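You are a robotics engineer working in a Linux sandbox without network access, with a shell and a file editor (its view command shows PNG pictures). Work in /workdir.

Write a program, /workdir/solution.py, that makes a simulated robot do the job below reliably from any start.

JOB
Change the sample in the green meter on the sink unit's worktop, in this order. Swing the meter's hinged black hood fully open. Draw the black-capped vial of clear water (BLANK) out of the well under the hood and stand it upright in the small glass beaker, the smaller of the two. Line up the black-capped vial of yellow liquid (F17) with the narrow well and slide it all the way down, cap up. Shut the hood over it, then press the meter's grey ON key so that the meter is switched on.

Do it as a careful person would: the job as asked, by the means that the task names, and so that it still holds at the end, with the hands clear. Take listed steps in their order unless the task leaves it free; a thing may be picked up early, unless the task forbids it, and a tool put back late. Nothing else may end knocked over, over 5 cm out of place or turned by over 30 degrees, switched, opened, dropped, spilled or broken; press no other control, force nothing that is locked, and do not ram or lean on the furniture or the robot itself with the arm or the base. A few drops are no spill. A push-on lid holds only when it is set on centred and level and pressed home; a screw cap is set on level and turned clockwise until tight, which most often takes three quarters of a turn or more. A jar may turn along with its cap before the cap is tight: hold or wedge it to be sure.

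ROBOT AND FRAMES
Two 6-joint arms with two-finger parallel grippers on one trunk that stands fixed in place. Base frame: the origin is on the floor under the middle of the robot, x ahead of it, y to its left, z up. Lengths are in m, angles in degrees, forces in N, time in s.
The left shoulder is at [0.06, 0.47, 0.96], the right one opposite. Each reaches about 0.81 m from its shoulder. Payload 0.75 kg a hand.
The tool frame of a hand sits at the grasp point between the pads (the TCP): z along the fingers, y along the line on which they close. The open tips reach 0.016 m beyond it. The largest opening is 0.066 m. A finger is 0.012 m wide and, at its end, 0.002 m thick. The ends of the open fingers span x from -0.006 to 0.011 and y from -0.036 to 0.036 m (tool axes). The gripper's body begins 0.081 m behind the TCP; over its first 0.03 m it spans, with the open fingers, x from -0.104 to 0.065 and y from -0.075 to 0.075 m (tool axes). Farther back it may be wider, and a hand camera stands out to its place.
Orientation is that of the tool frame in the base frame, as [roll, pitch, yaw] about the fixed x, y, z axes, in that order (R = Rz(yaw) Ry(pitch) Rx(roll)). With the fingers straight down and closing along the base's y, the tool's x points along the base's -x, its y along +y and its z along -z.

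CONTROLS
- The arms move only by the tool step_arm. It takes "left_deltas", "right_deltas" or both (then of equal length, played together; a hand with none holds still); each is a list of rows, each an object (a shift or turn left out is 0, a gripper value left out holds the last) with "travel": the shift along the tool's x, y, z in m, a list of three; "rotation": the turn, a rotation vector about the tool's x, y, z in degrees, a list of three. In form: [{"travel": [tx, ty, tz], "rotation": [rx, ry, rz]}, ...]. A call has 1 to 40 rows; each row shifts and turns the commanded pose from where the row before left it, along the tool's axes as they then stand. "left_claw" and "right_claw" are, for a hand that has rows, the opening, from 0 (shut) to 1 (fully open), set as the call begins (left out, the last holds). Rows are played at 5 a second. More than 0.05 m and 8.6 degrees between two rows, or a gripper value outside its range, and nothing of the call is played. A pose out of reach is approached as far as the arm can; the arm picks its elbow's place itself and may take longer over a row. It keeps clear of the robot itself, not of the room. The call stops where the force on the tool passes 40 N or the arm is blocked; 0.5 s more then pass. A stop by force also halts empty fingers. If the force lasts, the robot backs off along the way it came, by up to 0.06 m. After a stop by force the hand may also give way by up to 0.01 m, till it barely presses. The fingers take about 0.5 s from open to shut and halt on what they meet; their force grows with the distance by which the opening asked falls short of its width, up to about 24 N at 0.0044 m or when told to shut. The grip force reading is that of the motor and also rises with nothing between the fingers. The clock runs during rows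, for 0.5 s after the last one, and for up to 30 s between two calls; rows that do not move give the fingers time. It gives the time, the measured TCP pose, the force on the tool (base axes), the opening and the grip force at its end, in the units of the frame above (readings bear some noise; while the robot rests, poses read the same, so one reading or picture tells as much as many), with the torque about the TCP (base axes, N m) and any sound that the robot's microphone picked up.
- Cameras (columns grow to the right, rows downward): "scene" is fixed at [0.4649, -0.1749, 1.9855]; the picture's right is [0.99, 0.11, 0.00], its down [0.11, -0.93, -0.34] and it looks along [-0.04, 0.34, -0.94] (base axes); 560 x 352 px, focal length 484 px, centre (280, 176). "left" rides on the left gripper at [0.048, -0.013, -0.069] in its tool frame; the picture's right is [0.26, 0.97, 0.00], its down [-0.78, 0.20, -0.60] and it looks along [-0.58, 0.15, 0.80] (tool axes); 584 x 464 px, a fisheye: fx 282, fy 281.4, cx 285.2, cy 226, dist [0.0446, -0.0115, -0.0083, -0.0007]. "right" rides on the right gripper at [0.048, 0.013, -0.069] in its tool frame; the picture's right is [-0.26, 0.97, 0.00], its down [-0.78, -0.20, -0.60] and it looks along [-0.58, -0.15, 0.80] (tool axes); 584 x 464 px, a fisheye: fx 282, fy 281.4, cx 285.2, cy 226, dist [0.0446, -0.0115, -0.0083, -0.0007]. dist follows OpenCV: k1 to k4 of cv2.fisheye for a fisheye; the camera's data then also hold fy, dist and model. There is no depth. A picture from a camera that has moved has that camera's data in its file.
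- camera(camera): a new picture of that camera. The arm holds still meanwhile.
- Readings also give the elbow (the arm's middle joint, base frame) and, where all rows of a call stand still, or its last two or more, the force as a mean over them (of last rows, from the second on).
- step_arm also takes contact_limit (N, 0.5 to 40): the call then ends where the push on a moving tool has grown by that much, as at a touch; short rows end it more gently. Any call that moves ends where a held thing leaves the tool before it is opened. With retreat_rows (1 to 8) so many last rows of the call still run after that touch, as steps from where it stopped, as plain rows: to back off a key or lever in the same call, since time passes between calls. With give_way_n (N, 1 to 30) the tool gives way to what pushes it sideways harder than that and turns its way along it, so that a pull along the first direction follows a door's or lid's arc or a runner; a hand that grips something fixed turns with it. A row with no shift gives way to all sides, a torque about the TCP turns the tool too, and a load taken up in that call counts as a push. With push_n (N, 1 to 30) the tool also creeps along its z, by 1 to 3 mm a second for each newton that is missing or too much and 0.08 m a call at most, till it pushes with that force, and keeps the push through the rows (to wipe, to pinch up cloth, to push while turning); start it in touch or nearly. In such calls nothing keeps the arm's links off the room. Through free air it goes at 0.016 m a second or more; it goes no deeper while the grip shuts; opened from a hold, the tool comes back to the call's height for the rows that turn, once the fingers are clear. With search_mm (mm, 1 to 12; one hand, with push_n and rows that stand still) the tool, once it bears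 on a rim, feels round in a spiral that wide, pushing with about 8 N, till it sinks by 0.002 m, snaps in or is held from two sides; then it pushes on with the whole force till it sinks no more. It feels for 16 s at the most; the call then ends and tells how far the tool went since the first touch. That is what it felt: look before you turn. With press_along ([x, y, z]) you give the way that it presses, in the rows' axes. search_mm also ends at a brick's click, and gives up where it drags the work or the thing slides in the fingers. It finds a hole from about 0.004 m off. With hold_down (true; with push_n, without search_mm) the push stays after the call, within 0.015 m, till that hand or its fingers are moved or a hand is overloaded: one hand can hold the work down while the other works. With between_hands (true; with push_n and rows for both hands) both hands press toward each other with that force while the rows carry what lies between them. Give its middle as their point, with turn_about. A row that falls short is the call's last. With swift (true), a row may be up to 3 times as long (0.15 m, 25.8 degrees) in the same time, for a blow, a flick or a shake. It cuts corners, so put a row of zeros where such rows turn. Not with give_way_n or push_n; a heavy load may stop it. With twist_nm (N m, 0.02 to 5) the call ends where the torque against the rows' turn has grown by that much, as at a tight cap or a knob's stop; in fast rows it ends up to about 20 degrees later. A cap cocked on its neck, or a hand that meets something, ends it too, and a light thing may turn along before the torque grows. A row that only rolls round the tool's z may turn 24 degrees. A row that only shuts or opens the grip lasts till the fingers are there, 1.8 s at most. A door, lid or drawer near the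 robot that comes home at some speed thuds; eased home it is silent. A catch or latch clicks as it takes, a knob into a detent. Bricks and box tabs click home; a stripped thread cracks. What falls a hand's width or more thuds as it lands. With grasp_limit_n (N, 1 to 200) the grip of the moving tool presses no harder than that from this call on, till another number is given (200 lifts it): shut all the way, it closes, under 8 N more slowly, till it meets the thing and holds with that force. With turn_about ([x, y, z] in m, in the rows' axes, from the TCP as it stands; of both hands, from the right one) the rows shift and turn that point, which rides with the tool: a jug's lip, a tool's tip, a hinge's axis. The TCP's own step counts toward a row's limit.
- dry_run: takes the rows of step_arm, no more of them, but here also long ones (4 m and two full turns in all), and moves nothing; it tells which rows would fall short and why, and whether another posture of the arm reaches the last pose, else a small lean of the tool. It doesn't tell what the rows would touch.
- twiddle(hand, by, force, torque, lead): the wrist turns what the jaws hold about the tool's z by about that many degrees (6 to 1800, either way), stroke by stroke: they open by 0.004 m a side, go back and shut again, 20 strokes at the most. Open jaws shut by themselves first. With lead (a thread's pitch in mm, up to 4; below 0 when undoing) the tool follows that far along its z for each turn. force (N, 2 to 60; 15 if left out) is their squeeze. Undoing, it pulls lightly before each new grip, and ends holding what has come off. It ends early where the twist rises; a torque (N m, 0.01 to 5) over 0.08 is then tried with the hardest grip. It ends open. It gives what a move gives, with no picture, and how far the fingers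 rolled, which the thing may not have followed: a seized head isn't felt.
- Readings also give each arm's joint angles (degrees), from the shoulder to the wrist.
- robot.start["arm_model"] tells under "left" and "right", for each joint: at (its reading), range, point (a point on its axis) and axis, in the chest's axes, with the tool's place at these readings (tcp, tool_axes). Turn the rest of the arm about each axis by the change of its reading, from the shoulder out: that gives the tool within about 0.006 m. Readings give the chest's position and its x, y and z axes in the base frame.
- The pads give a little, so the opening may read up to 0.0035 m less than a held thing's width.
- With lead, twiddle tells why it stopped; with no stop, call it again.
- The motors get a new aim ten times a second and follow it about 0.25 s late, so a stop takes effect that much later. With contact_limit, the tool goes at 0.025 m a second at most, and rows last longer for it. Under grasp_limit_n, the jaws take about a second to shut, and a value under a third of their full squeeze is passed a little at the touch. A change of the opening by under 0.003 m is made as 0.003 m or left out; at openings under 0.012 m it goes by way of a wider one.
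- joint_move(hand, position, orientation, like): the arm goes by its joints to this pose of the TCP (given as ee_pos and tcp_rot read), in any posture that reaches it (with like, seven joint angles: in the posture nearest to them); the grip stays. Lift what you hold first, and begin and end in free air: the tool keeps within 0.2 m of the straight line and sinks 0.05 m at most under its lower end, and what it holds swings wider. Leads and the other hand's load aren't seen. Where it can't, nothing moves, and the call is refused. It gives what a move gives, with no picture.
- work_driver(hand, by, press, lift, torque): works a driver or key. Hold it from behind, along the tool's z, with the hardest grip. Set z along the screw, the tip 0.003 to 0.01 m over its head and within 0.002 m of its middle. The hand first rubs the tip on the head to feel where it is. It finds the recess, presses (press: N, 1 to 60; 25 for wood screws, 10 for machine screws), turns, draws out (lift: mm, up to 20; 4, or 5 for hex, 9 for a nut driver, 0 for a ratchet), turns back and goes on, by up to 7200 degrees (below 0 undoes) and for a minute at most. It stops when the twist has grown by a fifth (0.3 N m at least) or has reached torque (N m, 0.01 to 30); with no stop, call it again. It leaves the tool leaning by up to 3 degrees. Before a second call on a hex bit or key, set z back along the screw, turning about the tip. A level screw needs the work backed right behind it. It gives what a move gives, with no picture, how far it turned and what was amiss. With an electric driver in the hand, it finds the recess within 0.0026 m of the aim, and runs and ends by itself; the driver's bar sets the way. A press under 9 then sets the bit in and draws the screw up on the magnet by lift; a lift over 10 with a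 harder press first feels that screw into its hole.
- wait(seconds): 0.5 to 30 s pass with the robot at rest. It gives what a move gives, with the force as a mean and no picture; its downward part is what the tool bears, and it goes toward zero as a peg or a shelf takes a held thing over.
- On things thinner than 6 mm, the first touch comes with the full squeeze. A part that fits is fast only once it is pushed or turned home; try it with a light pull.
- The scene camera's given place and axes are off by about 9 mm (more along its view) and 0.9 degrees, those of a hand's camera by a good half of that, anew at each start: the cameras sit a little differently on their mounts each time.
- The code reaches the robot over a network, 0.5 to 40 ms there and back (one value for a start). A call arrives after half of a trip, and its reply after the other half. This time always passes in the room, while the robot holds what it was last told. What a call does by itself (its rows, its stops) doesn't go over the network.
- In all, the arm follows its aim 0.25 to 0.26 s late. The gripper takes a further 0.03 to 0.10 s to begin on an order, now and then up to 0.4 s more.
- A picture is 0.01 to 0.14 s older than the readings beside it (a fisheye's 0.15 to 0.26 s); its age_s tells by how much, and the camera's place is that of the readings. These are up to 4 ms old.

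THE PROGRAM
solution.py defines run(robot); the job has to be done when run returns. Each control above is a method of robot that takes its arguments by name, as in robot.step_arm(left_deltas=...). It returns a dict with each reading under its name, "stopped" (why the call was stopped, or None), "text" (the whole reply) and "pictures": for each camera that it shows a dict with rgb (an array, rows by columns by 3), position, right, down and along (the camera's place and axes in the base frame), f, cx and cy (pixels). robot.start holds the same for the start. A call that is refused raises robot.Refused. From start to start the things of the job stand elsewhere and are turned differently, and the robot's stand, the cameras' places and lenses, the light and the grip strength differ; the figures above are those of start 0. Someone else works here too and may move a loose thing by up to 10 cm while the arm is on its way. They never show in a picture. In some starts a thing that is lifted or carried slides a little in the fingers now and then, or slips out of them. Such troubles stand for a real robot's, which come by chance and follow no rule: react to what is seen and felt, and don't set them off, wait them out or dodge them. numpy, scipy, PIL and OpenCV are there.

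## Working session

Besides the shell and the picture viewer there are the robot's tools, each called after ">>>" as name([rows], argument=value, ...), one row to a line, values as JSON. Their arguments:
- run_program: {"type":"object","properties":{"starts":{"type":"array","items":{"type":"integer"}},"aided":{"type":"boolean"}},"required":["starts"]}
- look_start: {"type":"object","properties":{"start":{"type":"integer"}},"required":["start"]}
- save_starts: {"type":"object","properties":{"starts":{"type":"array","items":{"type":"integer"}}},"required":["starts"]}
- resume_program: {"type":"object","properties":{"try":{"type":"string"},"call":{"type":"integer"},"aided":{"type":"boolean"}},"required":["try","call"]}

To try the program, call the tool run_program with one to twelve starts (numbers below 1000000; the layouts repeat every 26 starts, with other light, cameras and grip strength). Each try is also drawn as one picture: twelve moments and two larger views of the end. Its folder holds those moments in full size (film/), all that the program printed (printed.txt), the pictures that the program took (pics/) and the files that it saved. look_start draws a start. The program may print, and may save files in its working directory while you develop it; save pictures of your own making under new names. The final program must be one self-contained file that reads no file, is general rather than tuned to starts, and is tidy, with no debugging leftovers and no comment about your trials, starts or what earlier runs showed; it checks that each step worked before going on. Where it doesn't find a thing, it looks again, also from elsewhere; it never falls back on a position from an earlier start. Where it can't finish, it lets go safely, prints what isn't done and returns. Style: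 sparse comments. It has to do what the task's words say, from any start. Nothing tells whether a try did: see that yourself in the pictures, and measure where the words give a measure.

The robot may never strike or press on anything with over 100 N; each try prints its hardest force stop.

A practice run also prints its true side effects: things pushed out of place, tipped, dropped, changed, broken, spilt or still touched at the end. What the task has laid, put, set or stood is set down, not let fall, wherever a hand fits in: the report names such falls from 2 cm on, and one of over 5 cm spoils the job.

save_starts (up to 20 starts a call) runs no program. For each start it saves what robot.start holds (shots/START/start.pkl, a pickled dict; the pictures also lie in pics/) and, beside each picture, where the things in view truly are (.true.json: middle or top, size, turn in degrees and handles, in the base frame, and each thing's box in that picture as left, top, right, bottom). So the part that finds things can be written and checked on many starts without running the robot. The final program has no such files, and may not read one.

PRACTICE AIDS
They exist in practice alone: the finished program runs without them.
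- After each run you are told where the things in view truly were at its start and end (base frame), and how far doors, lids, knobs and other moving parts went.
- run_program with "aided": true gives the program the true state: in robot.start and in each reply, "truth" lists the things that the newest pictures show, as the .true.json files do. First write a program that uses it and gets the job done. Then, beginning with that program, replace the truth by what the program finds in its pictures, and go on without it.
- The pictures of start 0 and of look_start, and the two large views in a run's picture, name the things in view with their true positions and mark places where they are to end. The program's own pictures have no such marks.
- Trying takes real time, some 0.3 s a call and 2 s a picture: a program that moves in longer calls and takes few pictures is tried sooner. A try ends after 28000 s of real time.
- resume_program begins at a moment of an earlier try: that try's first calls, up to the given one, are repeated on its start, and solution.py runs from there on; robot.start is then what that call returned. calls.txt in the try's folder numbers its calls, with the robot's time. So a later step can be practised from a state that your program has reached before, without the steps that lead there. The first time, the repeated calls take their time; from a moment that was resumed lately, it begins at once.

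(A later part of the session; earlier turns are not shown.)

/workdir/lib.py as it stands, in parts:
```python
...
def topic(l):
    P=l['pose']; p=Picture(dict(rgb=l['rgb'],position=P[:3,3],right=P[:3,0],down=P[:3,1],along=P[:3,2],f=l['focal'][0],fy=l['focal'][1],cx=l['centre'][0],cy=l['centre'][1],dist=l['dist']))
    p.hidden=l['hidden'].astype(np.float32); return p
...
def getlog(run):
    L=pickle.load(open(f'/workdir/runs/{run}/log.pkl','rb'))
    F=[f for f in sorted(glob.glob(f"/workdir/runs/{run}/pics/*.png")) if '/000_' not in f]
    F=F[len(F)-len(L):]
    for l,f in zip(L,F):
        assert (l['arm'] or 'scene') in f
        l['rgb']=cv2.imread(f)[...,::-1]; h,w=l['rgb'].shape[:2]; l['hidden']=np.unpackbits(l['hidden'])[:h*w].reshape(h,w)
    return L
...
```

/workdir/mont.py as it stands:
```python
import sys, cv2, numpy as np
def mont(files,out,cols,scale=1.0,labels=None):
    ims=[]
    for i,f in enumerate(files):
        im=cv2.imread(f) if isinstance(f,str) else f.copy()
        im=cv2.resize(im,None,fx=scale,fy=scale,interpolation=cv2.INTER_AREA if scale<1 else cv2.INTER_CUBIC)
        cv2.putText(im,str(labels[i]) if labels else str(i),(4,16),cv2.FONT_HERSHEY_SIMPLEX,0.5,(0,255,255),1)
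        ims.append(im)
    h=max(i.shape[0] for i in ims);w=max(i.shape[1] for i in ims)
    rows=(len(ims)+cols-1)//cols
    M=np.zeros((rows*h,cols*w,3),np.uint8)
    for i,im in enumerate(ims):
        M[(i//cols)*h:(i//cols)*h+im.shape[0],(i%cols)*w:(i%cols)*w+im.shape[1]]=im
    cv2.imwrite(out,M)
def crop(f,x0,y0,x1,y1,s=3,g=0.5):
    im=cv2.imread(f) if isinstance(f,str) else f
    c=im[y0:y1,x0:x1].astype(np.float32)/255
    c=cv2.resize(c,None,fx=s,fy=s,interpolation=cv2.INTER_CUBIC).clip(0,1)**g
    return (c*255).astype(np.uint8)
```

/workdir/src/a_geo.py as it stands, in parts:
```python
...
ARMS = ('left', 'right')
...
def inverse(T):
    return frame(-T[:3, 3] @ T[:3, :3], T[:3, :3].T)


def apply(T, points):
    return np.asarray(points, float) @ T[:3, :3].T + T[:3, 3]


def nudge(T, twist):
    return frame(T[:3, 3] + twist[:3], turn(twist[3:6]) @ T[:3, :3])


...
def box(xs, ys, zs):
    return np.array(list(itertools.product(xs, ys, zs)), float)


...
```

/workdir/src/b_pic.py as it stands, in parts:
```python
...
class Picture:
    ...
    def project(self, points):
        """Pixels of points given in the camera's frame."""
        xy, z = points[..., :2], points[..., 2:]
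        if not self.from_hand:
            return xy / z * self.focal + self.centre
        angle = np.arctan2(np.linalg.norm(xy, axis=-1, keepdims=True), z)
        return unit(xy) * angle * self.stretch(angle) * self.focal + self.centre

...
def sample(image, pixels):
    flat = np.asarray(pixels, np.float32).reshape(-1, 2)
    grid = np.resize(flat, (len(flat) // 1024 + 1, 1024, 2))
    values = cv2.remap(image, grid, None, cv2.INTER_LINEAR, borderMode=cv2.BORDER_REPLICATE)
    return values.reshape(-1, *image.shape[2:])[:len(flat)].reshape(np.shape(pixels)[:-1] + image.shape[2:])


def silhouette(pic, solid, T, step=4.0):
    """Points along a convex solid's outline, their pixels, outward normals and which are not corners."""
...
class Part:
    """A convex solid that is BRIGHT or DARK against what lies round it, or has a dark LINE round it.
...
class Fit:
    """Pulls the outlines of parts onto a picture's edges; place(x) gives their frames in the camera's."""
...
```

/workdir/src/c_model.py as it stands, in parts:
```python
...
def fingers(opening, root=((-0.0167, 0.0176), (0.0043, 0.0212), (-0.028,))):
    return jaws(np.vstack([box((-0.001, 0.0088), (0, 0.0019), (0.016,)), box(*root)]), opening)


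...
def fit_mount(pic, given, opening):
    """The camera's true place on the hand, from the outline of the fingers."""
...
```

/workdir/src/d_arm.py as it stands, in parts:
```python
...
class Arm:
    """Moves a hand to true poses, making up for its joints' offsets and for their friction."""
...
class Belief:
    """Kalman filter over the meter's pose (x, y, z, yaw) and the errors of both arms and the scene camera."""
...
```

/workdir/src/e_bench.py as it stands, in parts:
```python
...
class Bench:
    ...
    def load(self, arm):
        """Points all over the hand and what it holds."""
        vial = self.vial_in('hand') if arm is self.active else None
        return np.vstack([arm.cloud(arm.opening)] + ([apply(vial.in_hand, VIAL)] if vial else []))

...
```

View /workdir/v/a.png

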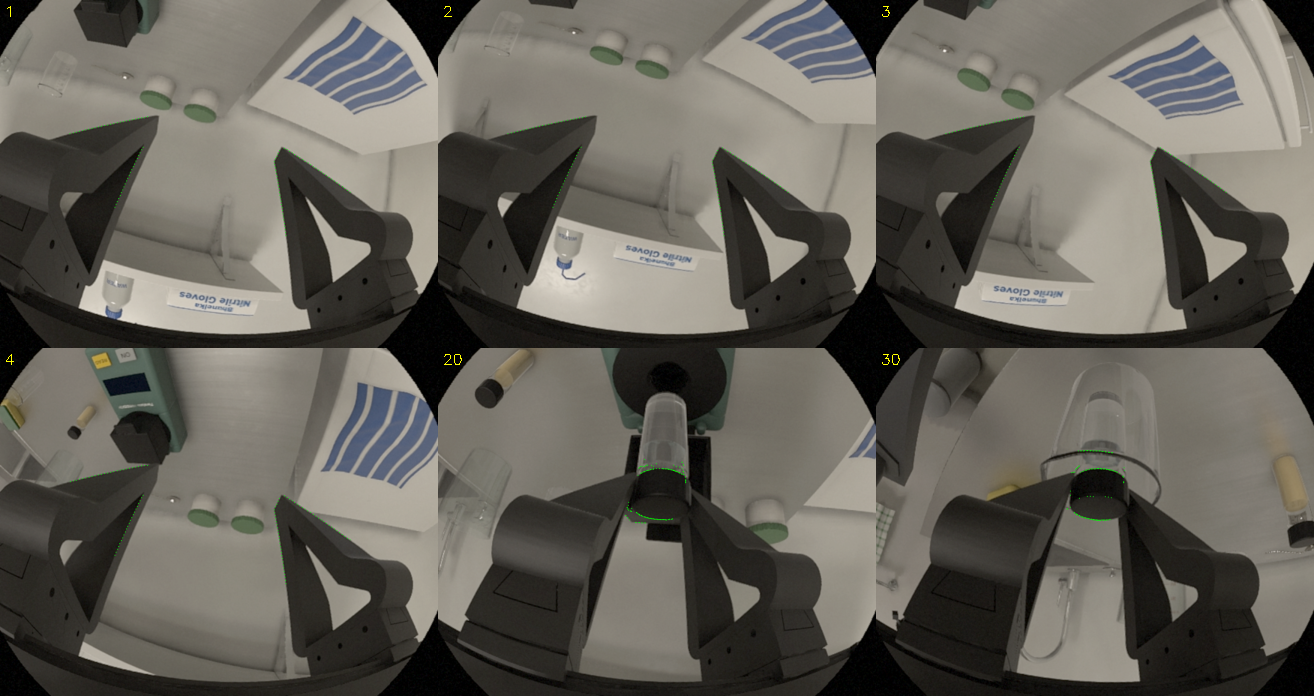

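```bash
cd /workdir && cat > t18.py <<'E'
from lib import *
def pics():
    for d in sorted(glob.glob('runs/01[4-9]*')+glob.glob('runs/0[2-9]*')):
        try: L=getlog(d[5:])
        except Exception as e: continue
        seen=set()
        for l in L:
            if l['arm'] and l['arm'] not in seen and l['opening']>0.06:
                seen.add(l['arm']); p=topic(l); p.hidden[:]=Picture(dict(rgb=l['rgb'],position=[0,0,0],right=[1,0,0],down=[0,1,0],along=[0,0,1],f=1,cx=l['centre'][0],cy=l['centre'][1],dist=l['dist'])).hidden
                yield d[5:]+l['arm'][0],p,l['mount'],l['opening']
if __name__=='__main__':
    D=list(pics()); 
    for f in sorted(glob.glob('shots/*/start.pkl'))[:40]:
        st=pickle.load(open(f,'rb'))
        class R: start=st
        for n in ARMS:
            a=Arm(R,n,Belief()); D.append((f.split('/')[1]+n[0],Picture(st['pictures'][n]),a.given_mount,a.opening))
    pickle.dump([(n,dict(rgb=p.rgb.astype(np.uint8),position=[0,0,0],right=[1,0,0],down=[0,1,0],along=[0,0,1],f=p.focal[0],fy=p.focal[1],cx=p.centre[0],cy=p.centre[1],dist=p.dist),m,o) for n,p,m,o in D],open('cal.pkl','wb')); print(len(D))
E
python t18.py; cat > t19.py <<'E'
from lib import *
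def new_mount(pic, given, opening):
    parts = [Part(solid, keep=lambda p: p[:, 2] > -0.022) for solid in fingers(opening)]
    view = inverse(given)
    shapes = [silhouette(pic, part.solid, view, 5) for part in parts]
    points, _, normals, _ = (np.concatenate(column) for column in zip(*shapes))
    points, normals = points[points[:, 2] > -0.02], normals[points[:, 2] > -0.02]
    shifts = box(*[np.arange(-0.016, 0.0161, 0.001)] * 2, np.arange(-0.012, 0.0121, 0.002)) @ given[:3, :3].T
    pixels = pic.project(apply(view, points - shifts[:, None]))
    step = sample(pic.grey, pixels + 3 * normals) - sample(pic.grey, pixels - 3 * normals)
    score = np.mean(np.clip(step / np.percentile(pic.grey, 80), -0.1, 0.5), 1)
    fit = Fit(pic, parts, lambda x: [inverse(nudge(given, x))] * 2, [0.006] * 3 + [0.006] * 3, (6, 4, 3, 2, 2),
              np.r_[shifts[np.argmax(score)], 0, 0, 0])
    return nudge(given, fit.x), fit, score.max()
X=[]
for n,d,m,o in pickle.load(open('cal.pkl','rb')):
    p=Picture(d); a=fit_mount(p,m,o)[1]; _,b,s=new_mount(p,m,o)
    diff=np.abs(a.x-b.x)[:3].max()*1000; X.append(np.r_[b.x*1000,b.share])
    if diff>0.4 or b.share<0.95: print(n,'old %.2f'%a.share,a.x[:3]*1000,'new %.2f %d sc %.2f'%(b.share,b.count,s),b.x*1000)
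X=np.array(X); print(len(X),X.mean(0),X.std(0),np.abs(X).max(0))
E
python t19.py
```

```text
126
017_start120l old 0.95 [-0.52 -2.24 -5.21] new 0.95 105 sc 0.45 [-0.52 -2.23 -5.21  5.72  2.46 -3.35]
019_start209l old 0.88 [ 6.6  -0.8  -9.13] new 0.88 99 sc 0.40 [ 6.6  -0.8  -9.13  2.02 -2.23  9.36]
1l old 0.77 [2.01 2.45 6.03] new 0.76 88 sc 0.31 [  4.09  -1.6   -1.09  -1.05 -10.43   1.74]
1r old 0.94 [  2.63  -2.44 -10.71] new 0.94 99 sc 0.41 [  2.63  -2.44 -10.71   2.56  -2.03   5.2 ]
13l old 0.94 [1.86 6.25 1.45] new 0.94 114 sc 0.41 [1.86 6.26 1.44 2.13 5.57 1.  ]
13r old 0.94 [4.46 3.76 0.78] new 0.94 109 sc 0.32 [ 4.46  3.75  0.77  0.41 -4.31 -0.49]
14l old 0.76 [-1.89  2.44  9.44] new 0.79 97 sc 0.32 [-0.17 -1.57  2.56  5.33 11.25 -4.02]
16l old 0.93 [-6.3   1.06 -2.91] new 0.93 110 sc 0.41 [-6.31  1.06 -2.91 -6.25 -7.91  1.26]
2l old 0.81 [ 4.16 -2.82  1.52] new 0.81 97 sc 0.33 [ 4.17 -2.83  1.52 -5.16  2.26 16.61]
20r old 0.93 [ 2.57 -3.39  1.61] new 0.93 112 sc 0.33 [ 2.57 -3.39  1.61 -0.58  9.61  7.52]
23l old 0.84 [-0.6   2.29  6.55] new 0.83 96 sc 0.32 [ 1.39 -2.05 -0.49 -0.72 -2.56 -1.43]
23r old 0.94 [-0.24  5.35  4.8 ] new 0.94 117 sc 0.39 [ -0.24   5.35   4.8  -12.68   1.48  13.16]
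24l old 0.87 [ 1.75  0.66 -3.56] new 0.87 98 sc 0.35 [ 1.75  0.66 -3.56 -3.22  6.36 14.52]
24r old 0.95 [ 2.98 -1.09  0.88] new 0.95 111 sc 0.34 [ 2.98 -1.09  0.88  1.33  6.32 -0.94]
25l old 0.81 [ 0.5  -2.94  6.72] new 0.81 104 sc 0.33 [ 0.5  -2.94  6.72 -3.83 -6.77  0.33]
25r old 0.90 [-0.46 -0.71 -2.49] new 0.90 103 sc 0.38 [-0.46 -0.71 -2.49 -3.09 -8.96 -3.4 ]
27l old 0.87 [-1.69 -1.59  8.15] new 0.77 95 sc 0.32 [ -0.28  -5.57   2.11  -1.43 -10.07  -0.43]
28l old 0.86 [ 3.11  1.98 -2.17] new 0.80 86 sc 0.32 [ 5.16 -2.12 -9.52 -4.82  2.83  4.42]
28r old 0.93 [-2.58  2.47  0.08] new 0.93 112 sc 0.44 [-2.58  2.47  0.08 -4.19  1.87  5.58]
29r old 0.91 [ 9.33 -1.19 -4.75] new 0.91 101 sc 0.39 [ 9.32 -1.18 -4.75  1.58  0.06 -2.57]
30l old 0.79 [ 2.98 -4.29  0.12] new 0.79 93 sc 0.30 [ 2.98 -4.29  0.12  2.72 -2.44 -3.09]
31l old 0.82 [5.65 3.43 4.72] new 0.81 91 sc 0.35 [ 7.66 -0.79 -2.4  -0.54  5.73 -3.88]
31r old 0.93 [ 1.42 -1.9   1.67] new 0.93 113 sc 0.41 [ 1.42 -1.9   1.67  0.99 -7.58 -2.1 ]
32r old 0.91 [-3.03  0.09  5.77] new 0.91 117 sc 0.43 [-3.03  0.09  5.77 -0.78  2.92 -4.21]
33l old 0.94 [-6.15 -2.83  5.82] new 0.94 122 sc 0.42 [-6.15 -2.82  5.82  2.02 -6.19 -3.1 ]
33r old 0.78 [-2.69  2.29  4.01] new 0.78 97 sc 0.32 [-2.69  2.29  4.01 -2.81  5.4  -0.1 ]
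34l old 0.85 [-4.97  5.89  7.97] new 0.82 98 sc 0.34 [-2.61  1.53 -0.29 -1.55  8.39 -2.32]
36l old 0.77 [-4.82 -2.85  2.93] new 0.77 97 sc 0.36 [-4.82 -2.85  2.93 -8.42  0.72 -4.51]
38r old 0.84 [-0.23 -6.51 10.56] new 0.84 115 sc 0.33 [-0.23 -6.5  10.56  3.36 -3.82 -4.59]
4l old 0.93 [ 7.73 -3.01 -4.08] new 0.93 103 sc 0.40 [ 7.73 -3.02 -4.08  0.94 -2.67  3.15]
5l old 0.92 [ 0.25  4.76 -1.29] new 0.92 110 sc 0.40 [ 0.25  4.76 -1.29 -2.99  0.79 -4.96]
5r old 0.94 [-0.98  0.87  2.9 ] new 0.94 118 sc 0.45 [-0.98  0.87  2.9   1.05  4.44 -5.5 ]
7r old 0.75 [10.29 -1.27 -8.13] new 0.75 85 sc 0.30 [ 10.29  -1.28  -8.14   5.19  -3.78 -18.98]
9l old 0.85 [2.6  2.9  0.27] new 0.79 88 sc 0.32 [ 4.63 -1.08 -6.82 -6.4   1.82  6.14]
126 [-0.03  0.45  0.49 -1.01 -0.67 -0.64  0.96] [4.42 3.28 5.12 3.83 4.8  5.66 0.07] [11.62  9.95 13.55 12.68 11.25 18.98  1.  ]
```

```bash
cd /workdir && ls && wc -l src/* && cat src/a_geo.py src/b_pic.py src/c_model.py
```

```text
__pycache__
base.py
build.sh
cal.pkl
edge.py
ends.py
geo.py
kin.pkl
lib.py
mont.py
nt.sh
old
pics
runs
shots
solution.py
src
st.py
start0
summ.py
t1.py
t10.py
t11.py
t12.py
t13.py
t14.py
t15.py
t16.py
t17.py
t18.py
t19.py
t2.py
t3.py
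t4.py
t5.py
t6.py
t7.py
t8.py
t9.py
truth.py
v
   83 src/a_geo.py
  193 src/b_pic.py
   83 src/c_model.py
  113 src/c_model2.py
  248 src/d_arm.py
  379 src/e_bench.py
  302 src/f_job.py
   87 src/z_dev.py
 1488 total
"""Change the sample in the turbidity meter.

The arms' readings are too rough for the well, so the meter itself serves as a
calibration target: every picture of it refines a model of where the hands truly are.
"""
import contextlib
import itertools

import cv2
import numpy as np
from scipy.spatial.transform import Rotation

UP = np.array([0.0, 0.0, 1.0])
ARMS = ('left', 'right')


class Trouble(Exception):
    pass


# ---------------------------------------------------------------- geometry

def unit(v):
    return v / (np.linalg.norm(v, axis=-1, keepdims=True) + 1e-12)


def turn(vector):
    return cv2.Rodrigues(np.array(vector, float))[0]


def frame(place=(0, 0, 0), axes=np.eye(3)):
    T = np.eye(4)
    T[:3, :3], T[:3, 3] = axes, place
    return T


def inverse(T):
    return frame(-T[:3, 3] @ T[:3, :3], T[:3, :3].T)


def apply(T, points):
    return np.asarray(points, float) @ T[:3, :3].T + T[:3, 3]


def nudge(T, twist):
    return frame(T[:3, 3] + twist[:3], turn(twist[3:6]) @ T[:3, :3])


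def shifted(T, by):
    return frame(T[:3, 3] + by, T[:3, :3])


def gap(A, B):
    """The twist that takes B to A."""
    return np.r_[A[:3, 3] - B[:3, 3], Rotation.from_matrix(A[:3, :3] @ B[:3, :3].T).as_rotvec()]


def hand_pose(place, heading, tilt, point=(0, 0, 0)):
    """Tool pose with its `point` at `place`, the fingers raised from plumb by `tilt` toward `heading`."""
    axes = turn(np.radians(heading) * UP) @ turn([0, np.radians(180 - tilt), 0])
    return frame(np.asarray(place) - axes @ point, axes)


def box(xs, ys, zs):
    return np.array(list(itertools.product(xs, ys, zs)), float)


def ring(radius, z=0.0, x=0.0, n=48):
    a = np.arange(n) * 2 * np.pi / n
    return np.column_stack([x + radius * np.cos(a), radius * np.sin(a), np.full(n, z)])


def cylinder(radius, z0, z1, x=0.0):
    return np.vstack([ring(radius, z0, x), ring(radius, z1, x)])


def rounded_box(xs, ys, zs, radius):
    u, v = np.meshgrid(*[np.linspace(0, np.pi / 2, 5)] * 2)
    octant = np.stack([np.cos(u) * np.cos(v), np.sin(u) * np.cos(v), np.sin(v)], -1).reshape(-1, 3)
    signs = box((-1, 1), (-1, 1), (-1, 1))
    return np.vstack([c + s * radius * (octant - 1) for c, s in zip(box(xs, ys, zs), signs)])


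# ---------------------------------------------------------------- pictures

class Picture:
    def __init__(self, data):
        self.rgb = np.asarray(data['rgb'], np.float32)
        self.grey = cv2.GaussianBlur(self.rgb @ np.float32([0.5, 0.4, 0.1]), (0, 0), 0.7)
        plain = self.rgb[self.grey > np.median(self.grey)]
        balanced = self.rgb * (plain[:, 1].mean() / np.mean(plain, 0))
        red, green, blue = cv2.split(cv2.GaussianBlur(balanced, (0, 0), 1.0))
        self.yellow = np.minimum(red, green) - blue
        axes = Rotation.from_matrix(np.column_stack([data['right'], data['down'], data['along']]))
        self.given = frame(data['position'], axes.as_matrix())
        self.pose = self.given
        self.focal = np.array([data['f'], data.get('fy') or data['f']])
        self.centre = np.array([data['cx'], data['cy']])
        self.dist = data.get('dist')
        self.from_hand = self.dist is not None
        self.hidden = np.zeros(self.grey.shape, np.float32)
        self.hidden[:4] = self.hidden[-4:] = self.hidden[:, :4] = self.hidden[:, -4:] = 1
        if self.from_hand:
            rows, cols = np.indices(self.grey.shape)
            self.hidden[np.hypot(cols - self.centre[0], rows - self.centre[1]) > 305] = 1

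    def stretch(self, angle):
        return 1 + sum(k * np.minimum(angle, 1.25) ** (2 * i + 2) for i, k in enumerate(self.dist))

    def project(self, points):
        """Pixels of points given in the camera's frame."""
        xy, z = points[..., :2], points[..., 2:]
        if not self.from_hand:
            return xy / z * self.focal + self.centre
        angle = np.arctan2(np.linalg.norm(xy, axis=-1, keepdims=True), z)
        return unit(xy) * angle * self.stretch(angle) * self.focal + self.centre

    def pixels(self, points):
        return self.project(apply(inverse(self.pose), points))

    def on_plane(self, pixels, z):
        xy = (np.asarray(pixels, float) - self.centre) / self.focal
        radius = np.linalg.norm(xy, axis=-1, keepdims=True)
        angle = np.arctan(radius)
        if self.from_hand:
            for _ in range(8):
                angle = radius / self.stretch(angle)
        rays = np.concatenate([unit(xy) * np.sin(angle), np.cos(angle)], -1) @ self.pose[:3, :3].T
        return self.pose[:3, 3] + rays * (z - self.pose[2, 3]) / np.minimum(rays[..., 2:], -1e-3)

    def fill(self, outline):
        mask = np.zeros(self.grey.shape, np.uint8)
        cv2.fillPoly(mask, [np.round(outline).astype(np.int32)], 1)
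        return mask

    def mask(self, solid, T, margin=2):
        """What a convex solid at T covers."""
        mask = self.fill(silhouette(self, solid, inverse(self.pose) @ T)[1])
        return cv2.dilate(mask, np.ones((2 * margin + 1,) * 2, np.uint8)).astype(np.float32)

    def hide(self, solid, T, margin=4):
        self.hidden = np.maximum(self.hidden, self.mask(solid, T, margin))

    def shows(self, points):
        return sample(self.hidden, self.pixels(points)) == 0


def sample(image, pixels):
    flat = np.asarray(pixels, np.float32).reshape(-1, 2)
    grid = np.resize(flat, (len(flat) // 1024 + 1, 1024, 2))
    values = cv2.remap(image, grid, None, cv2.INTER_LINEAR, borderMode=cv2.BORDER_REPLICATE)
    return values.reshape(-1, *image.shape[2:])[:len(flat)].reshape(np.shape(pixels)[:-1] + image.shape[2:])


def silhouette(pic, solid, T, step=4.0):
    """Points along a convex solid's outline, their pixels, outward normals and which are not corners."""
    eye = inverse(T)[:3, 3]
    rays = solid - eye
    ahead = unit(np.clip(eye, solid.min(0), solid.max(0)) - eye)
    across = unit(np.cross(ahead, [0.3, 0.5, 0.81]))
    flat = rays @ np.column_stack([across, np.cross(ahead, across)]) / np.maximum(rays @ ahead, 1e-4)[:, None]
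    first = rays[cv2.convexHull(flat.astype(np.float32), returnPoints=False)[:, 0]]
    second = np.roll(first, -1, 0)
    spans = np.linalg.norm(unit(first) - unit(second), axis=1) + 1e-9
    ends = np.r_[0, np.cumsum(spans)]
    along = np.linspace(0, ends[-1], max(24, int(ends[-1] * pic.focal[0] / step)), endpoint=False)
    k = np.searchsorted(ends, along, 'right') - 1
    share = (along - ends[k]) / spans[k]
    near, far = np.linalg.norm(first[k], axis=1), np.linalg.norm(second[k], axis=1)
    share = share * near / (share * near + (1 - share) * far)
    points = eye + first[k] + (second[k] - first[k]) * share[:, None]
    pixels = pic.project(apply(T, points))
    forth, back = unit(np.roll(pixels, -1, 0) - pixels), unit(pixels - np.roll(pixels, 1, 0))
    normals = unit(forth + back)[:, ::-1] * [1, -1]
    if np.sum(normals * (pixels - pixels.mean(0))) < 0:
        normals = -normals
    return points, pixels, normals, np.sum(forth * back, 1) > 0.9


BRIGHT, DARK, LINE = 1, -1, 0


class Part:
    """A convex solid that is BRIGHT or DARK against what lies round it, or has a dark LINE round it.

    Higher layers hide lower ones; `keep` picks the points of its outline that can be trusted.
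    The outline of a `fuzzy` one tells its place but not its size.
    """

    def __init__(self, solid, sign=DARK, layer=0, keep=None, channel='grey', fuzzy=False):
        self.solid, self.sign, self.layer, self.keep = solid, sign, layer, keep
        self.channel, self.fuzzy = channel, fuzzy


def outlines(pic, parts, frames, hidden, step=4.0):
    """For each part, the points of its outline that are in plain sight."""
    shapes = [silhouette(pic, part.solid, T, step) for part, T in zip(parts, frames)]
    covers = [cv2.dilate(pic.fill(shape[1]), np.ones((5, 5), np.uint8)) for shape in shapes]
    for k, (part, (points, pixels, normals, ok)) in enumerate(zip(parts, shapes)):
        cols, rows = np.clip(np.round(pixels), 0, np.array(hidden.shape[::-1]) - 1).astype(int).T
        ok = ok & (hidden[rows, cols] == 0)
        for j, other in enumerate(parts):
            if j != k and other.layer >= part.layer:
                ok &= covers[j][rows, cols] == 0
        if part.keep:
            ok &= part.keep(points)
        yield points[ok], pixels[ok], normals[ok]


def seek_edges(image, pixels, normals, sign, reach):
    """How far along each normal the nearest fitting edge lies, and whether there is one."""
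    span = 6 if sign == LINE else 2
    steps = np.arange(-2 * reach - span - 1, 2 * reach + span + 2) / 2
    line = pixels[:, None] + normals[:, None] * steps[:, None]
    side = normals[:, None, ::-1] * [1, -1]
    profile = np.mean([sample(image, line + side * s) for s in (-1.3, 0, 1.3)], 0)
    inner, middle, outer = profile[:, :-2 * span], profile[:, span:-span], profile[:, 2 * span:]
    steps = steps[span:-span]
    if sign == LINE:
        slope, strength = (inner + outer) / 2 - middle, 1.5 * (np.minimum(inner, outer) - middle)
    else:
        slope = strength = sign * (inner - outer)
    strength = strength / np.sqrt(np.abs(inner + outer) + 20)
    rows, last = np.arange(len(pixels)), len(steps) - 2
    best = np.clip(np.argmax(strength * np.exp(-0.35 * (steps / reach) ** 2), 1), 1, last)
    for _ in range(2):
        best = np.clip(best - 1 + np.argmax([slope[rows, best + d] for d in (-1, 0, 1)], 0), 1, last)
    before, peak, after = (slope[rows, best + d] for d in (-1, 0, 1))
    fine = 0.25 * (before - after) / np.minimum(before - 2 * peak + after, -1e-6)
    return steps[best] + fine, (strength[rows, best] > 0.6) & (np.abs(fine) < 0.3)


def solve(residuals, x, prior, scale):
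    """Robust Gauss-Newton steps; gives the result and what the residuals tell about it."""
    told = np.zeros_like(prior)
    for _ in range(4):
        r = residuals(x)
        J = np.column_stack([(residuals(x + d) - r) / 1e-5 for d in np.eye(len(x)) * 1e-5])
        weight = 1 / (1 + (r / scale) ** 2) / (2 * scale) ** 2
        told = J.T @ (J * weight[:, None])
        x = x - np.linalg.solve(told + prior, J.T @ (weight * r) + prior @ x)
    return x, told


class Fit:
    """Pulls the outlines of parts onto a picture's edges; place(x) gives their frames in the camera's."""

    def __init__(self, pic, parts, place, spread, reaches, start=None, hidden=None):
        prior = np.linalg.inv(spread if np.ndim(spread) == 2 else np.diag(np.square(spread)))
        self.x = np.zeros(len(prior)) if start is None else np.array(start, float)
        hidden = pic.hidden if hidden is None else hidden
        for reach in reaches:
            self.found, self.sought = [], []
            for part, (points, pixels, normals) in zip(parts, outlines(pic, parts, place(self.x), hidden)):
                offset, ok = seek_edges(getattr(pic, part.channel), pixels, normals, part.sign, reach)
                self.found.append((points[ok], (pixels + normals * offset[:, None])[ok], normals[ok]))
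                self.sought.append(len(points))

            def misses(x):
                gaps = [np.sum((pic.project(apply(T, points)) - edges) * normals, 1)
                        for T, (points, edges, normals) in zip(place(x), self.found)]
                return [g - g.mean() if part.fuzzy and len(g) else g for g, part in zip(gaps, parts)]
            self.x, self.told = solve(lambda x: np.concatenate(misses(x)), self.x, prior, max(0.4, reach / 5))
        self.hits = [int(np.sum(np.abs(m) < 0.7)) for m in misses(self.x)]
        self.count = sum(self.hits)
        self.share = self.count / max(sum(self.sought), 1)
        self.error = np.sqrt(np.diag(np.linalg.inv(self.told + prior)))


def contrast(pic, pixels, normals, width, hidden=None):
    """Mean relative step in brightness against the normals, over the last axis but one."""
    inner, outer = sample(pic.grey, pixels - normals * width), sample(pic.grey, pixels + normals * width)
    seen = sample(pic.hidden if hidden is None else hidden, pixels) == 0
    return np.mean(np.clip((inner - outer) / (inner + outer + 10), -0.1, 0.28) * seen, -1)


# ---------------------------------------------------------------- shapes

# The meter's frame lies under its middle on the worktop, x toward the hood.
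WORKTOP = 0.91
METER_TOP = 0.052
WELL = np.array([0.0526, 0.0, 0.012])
ON_KEY = np.array([-0.083, 0.02, 0.0552])
READ_KEY = np.array([-0.083, -0.02, 0.0552])
PIVOT = np.array([0.0971, 0.0, 0.0576])
TAB = np.array([0.009, 0.0, 0.092])
HOOD_OPEN = np.radians(100)
KEY = box((-0.0097, 0.0097), (-0.0125, 0.0125), (-0.001, 0))
DISPLAY = Part(box((-0.0525, -0.023), (-0.0358, 0.0358), (0.0528, 0.053)), DARK, 1)
CASE = Part(rounded_box((-0.1074, 0.1074), (-0.0478, 0.0478), (0, METER_TOP), 0.0078))
BODY = [CASE, DISPLAY, Part(KEY + READ_KEY, BRIGHT, 1), Part(KEY + ON_KEY, BRIGHT, 1),
        Part(cylinder(0.0429, 0.0523, 0.0525, WELL[0]), DARK, 2)]
HOOD = [Part(box((0.0188, 0.086), (-0.0335, 0.0335), (0.0526, 0.0947)), DARK, 3),
        Part(rounded_box((0.0026, 0.023), (-0.0178, 0.0178), (0.0889, 0.095), 0.002), DARK, 3)]

# The frames of the vials and the beaker lie at the middle of their foot.
CAP_RADIUS, CAP_LOW, CAP_HIGH = 0.0131, 0.0607, 0.073
CAP = Part(cylinder(CAP_RADIUS, CAP_LOW, CAP_HIGH), DARK, 1)
LIQUID = Part(cylinder(0.012, 0.0005, 0.0418), BRIGHT, 0, lambda p: p[:, 2] < 0.038, 'yellow', fuzzy=True)
VIAL = cylinder(CAP_RADIUS, 0, CAP_HIGH)
RIM_RADIUS, RIM_HEIGHT, BEAKER_FLOOR = 0.0259, 0.0707, 0.003
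RIM = Part(ring(RIM_RADIUS, RIM_HEIGHT), LINE)

# The point between the fingertips that things are held by, and the tips' end (tool frame).
GRIP = np.array([0.004, 0.0, 0.009])
TIP = np.array([0.004, 0.0, 0.016])
PALM = [box((-0.104, 0.065), (-0.075, 0.075), (-0.111, -0.081)), box((-0.15, 0.04), (-0.04, 0.04), (-0.18, -0.111))]


def hood_frame(angle):
    axes = turn([0, angle, 0])
    return frame(PIVOT - axes @ PIVOT, axes)


def jaws(solid, opening):
    return [(solid + [0, opening / 2, 0]) * [1, side, 1] for side in (-1, 1)]


def fingers(opening, root=((-0.0167, 0.0176), (0.0043, 0.0212), (-0.028,))):
    return jaws(np.vstack([box((-0.001, 0.0088), (0, 0.0019), (0.016,)), box(*root)]), opening)


def hand_solids(opening):
    knuckle = box((0.0, 0.033), (0.005, 0.028), (-0.065, -0.04))
    return fingers(opening, ((-0.03, 0.025), (0.007, 0.036), (-0.065,))) + jaws(knuckle, opening)


def edge_points(solids, step=0.01):
    return np.vstack([np.linspace(a, b, int(np.linalg.norm(a - b) / step) + 4)
                      for solid in solids for a, b in itertools.combinations(solid, 2)])


def box_distance(points, T, solid):
    local = apply(inverse(T), points)
    return np.linalg.norm(local - np.clip(local, solid.min(0), solid.max(0)), axis=1).min()


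def tube_distance(points, T, outer, height, inner=0.0):
    local = apply(inverse(T), points)
    radii = np.hypot(local[:, 0], local[:, 1])
    return np.hypot(radii - np.clip(radii, inner, outer), local[:, 2] - np.clip(local[:, 2], 0, height)).min()


# ---------------------------------------------------------------- finding things

def fit_mount(pic, given, opening):
    """The camera's true place on the hand, from the outline of the fingers."""
    parts = [Part(solid, keep=lambda p: p[:, 2] > -0.022) for solid in fingers(opening)]
    view = inverse(given)
    shapes = [silhouette(pic, part.solid, view, 5) for part in parts]
    points, _, normals, _ = (np.concatenate(column) for column in zip(*shapes))
    points, normals = points[points[:, 2] > -0.012], normals[points[:, 2] > -0.012]
    shifts = box(*[np.arange(-0.016, 0.0161, 0.001)] * 2, np.arange(-0.012, 0.0121, 0.003)) @ given[:3, :3].T
    score = contrast(pic, pic.project(apply(view, points - shifts[:, None])), -normals, 3)
    fit = Fit(pic, parts, lambda x: [inverse(nudge(given, x))] * 2, [0.006] * 3 + [0.006] * 3, (6, 4, 3, 2, 2),
              np.r_[shifts[np.argmax(score)], 0, 0, 0])
    return nudge(given, fit.x), fit
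```

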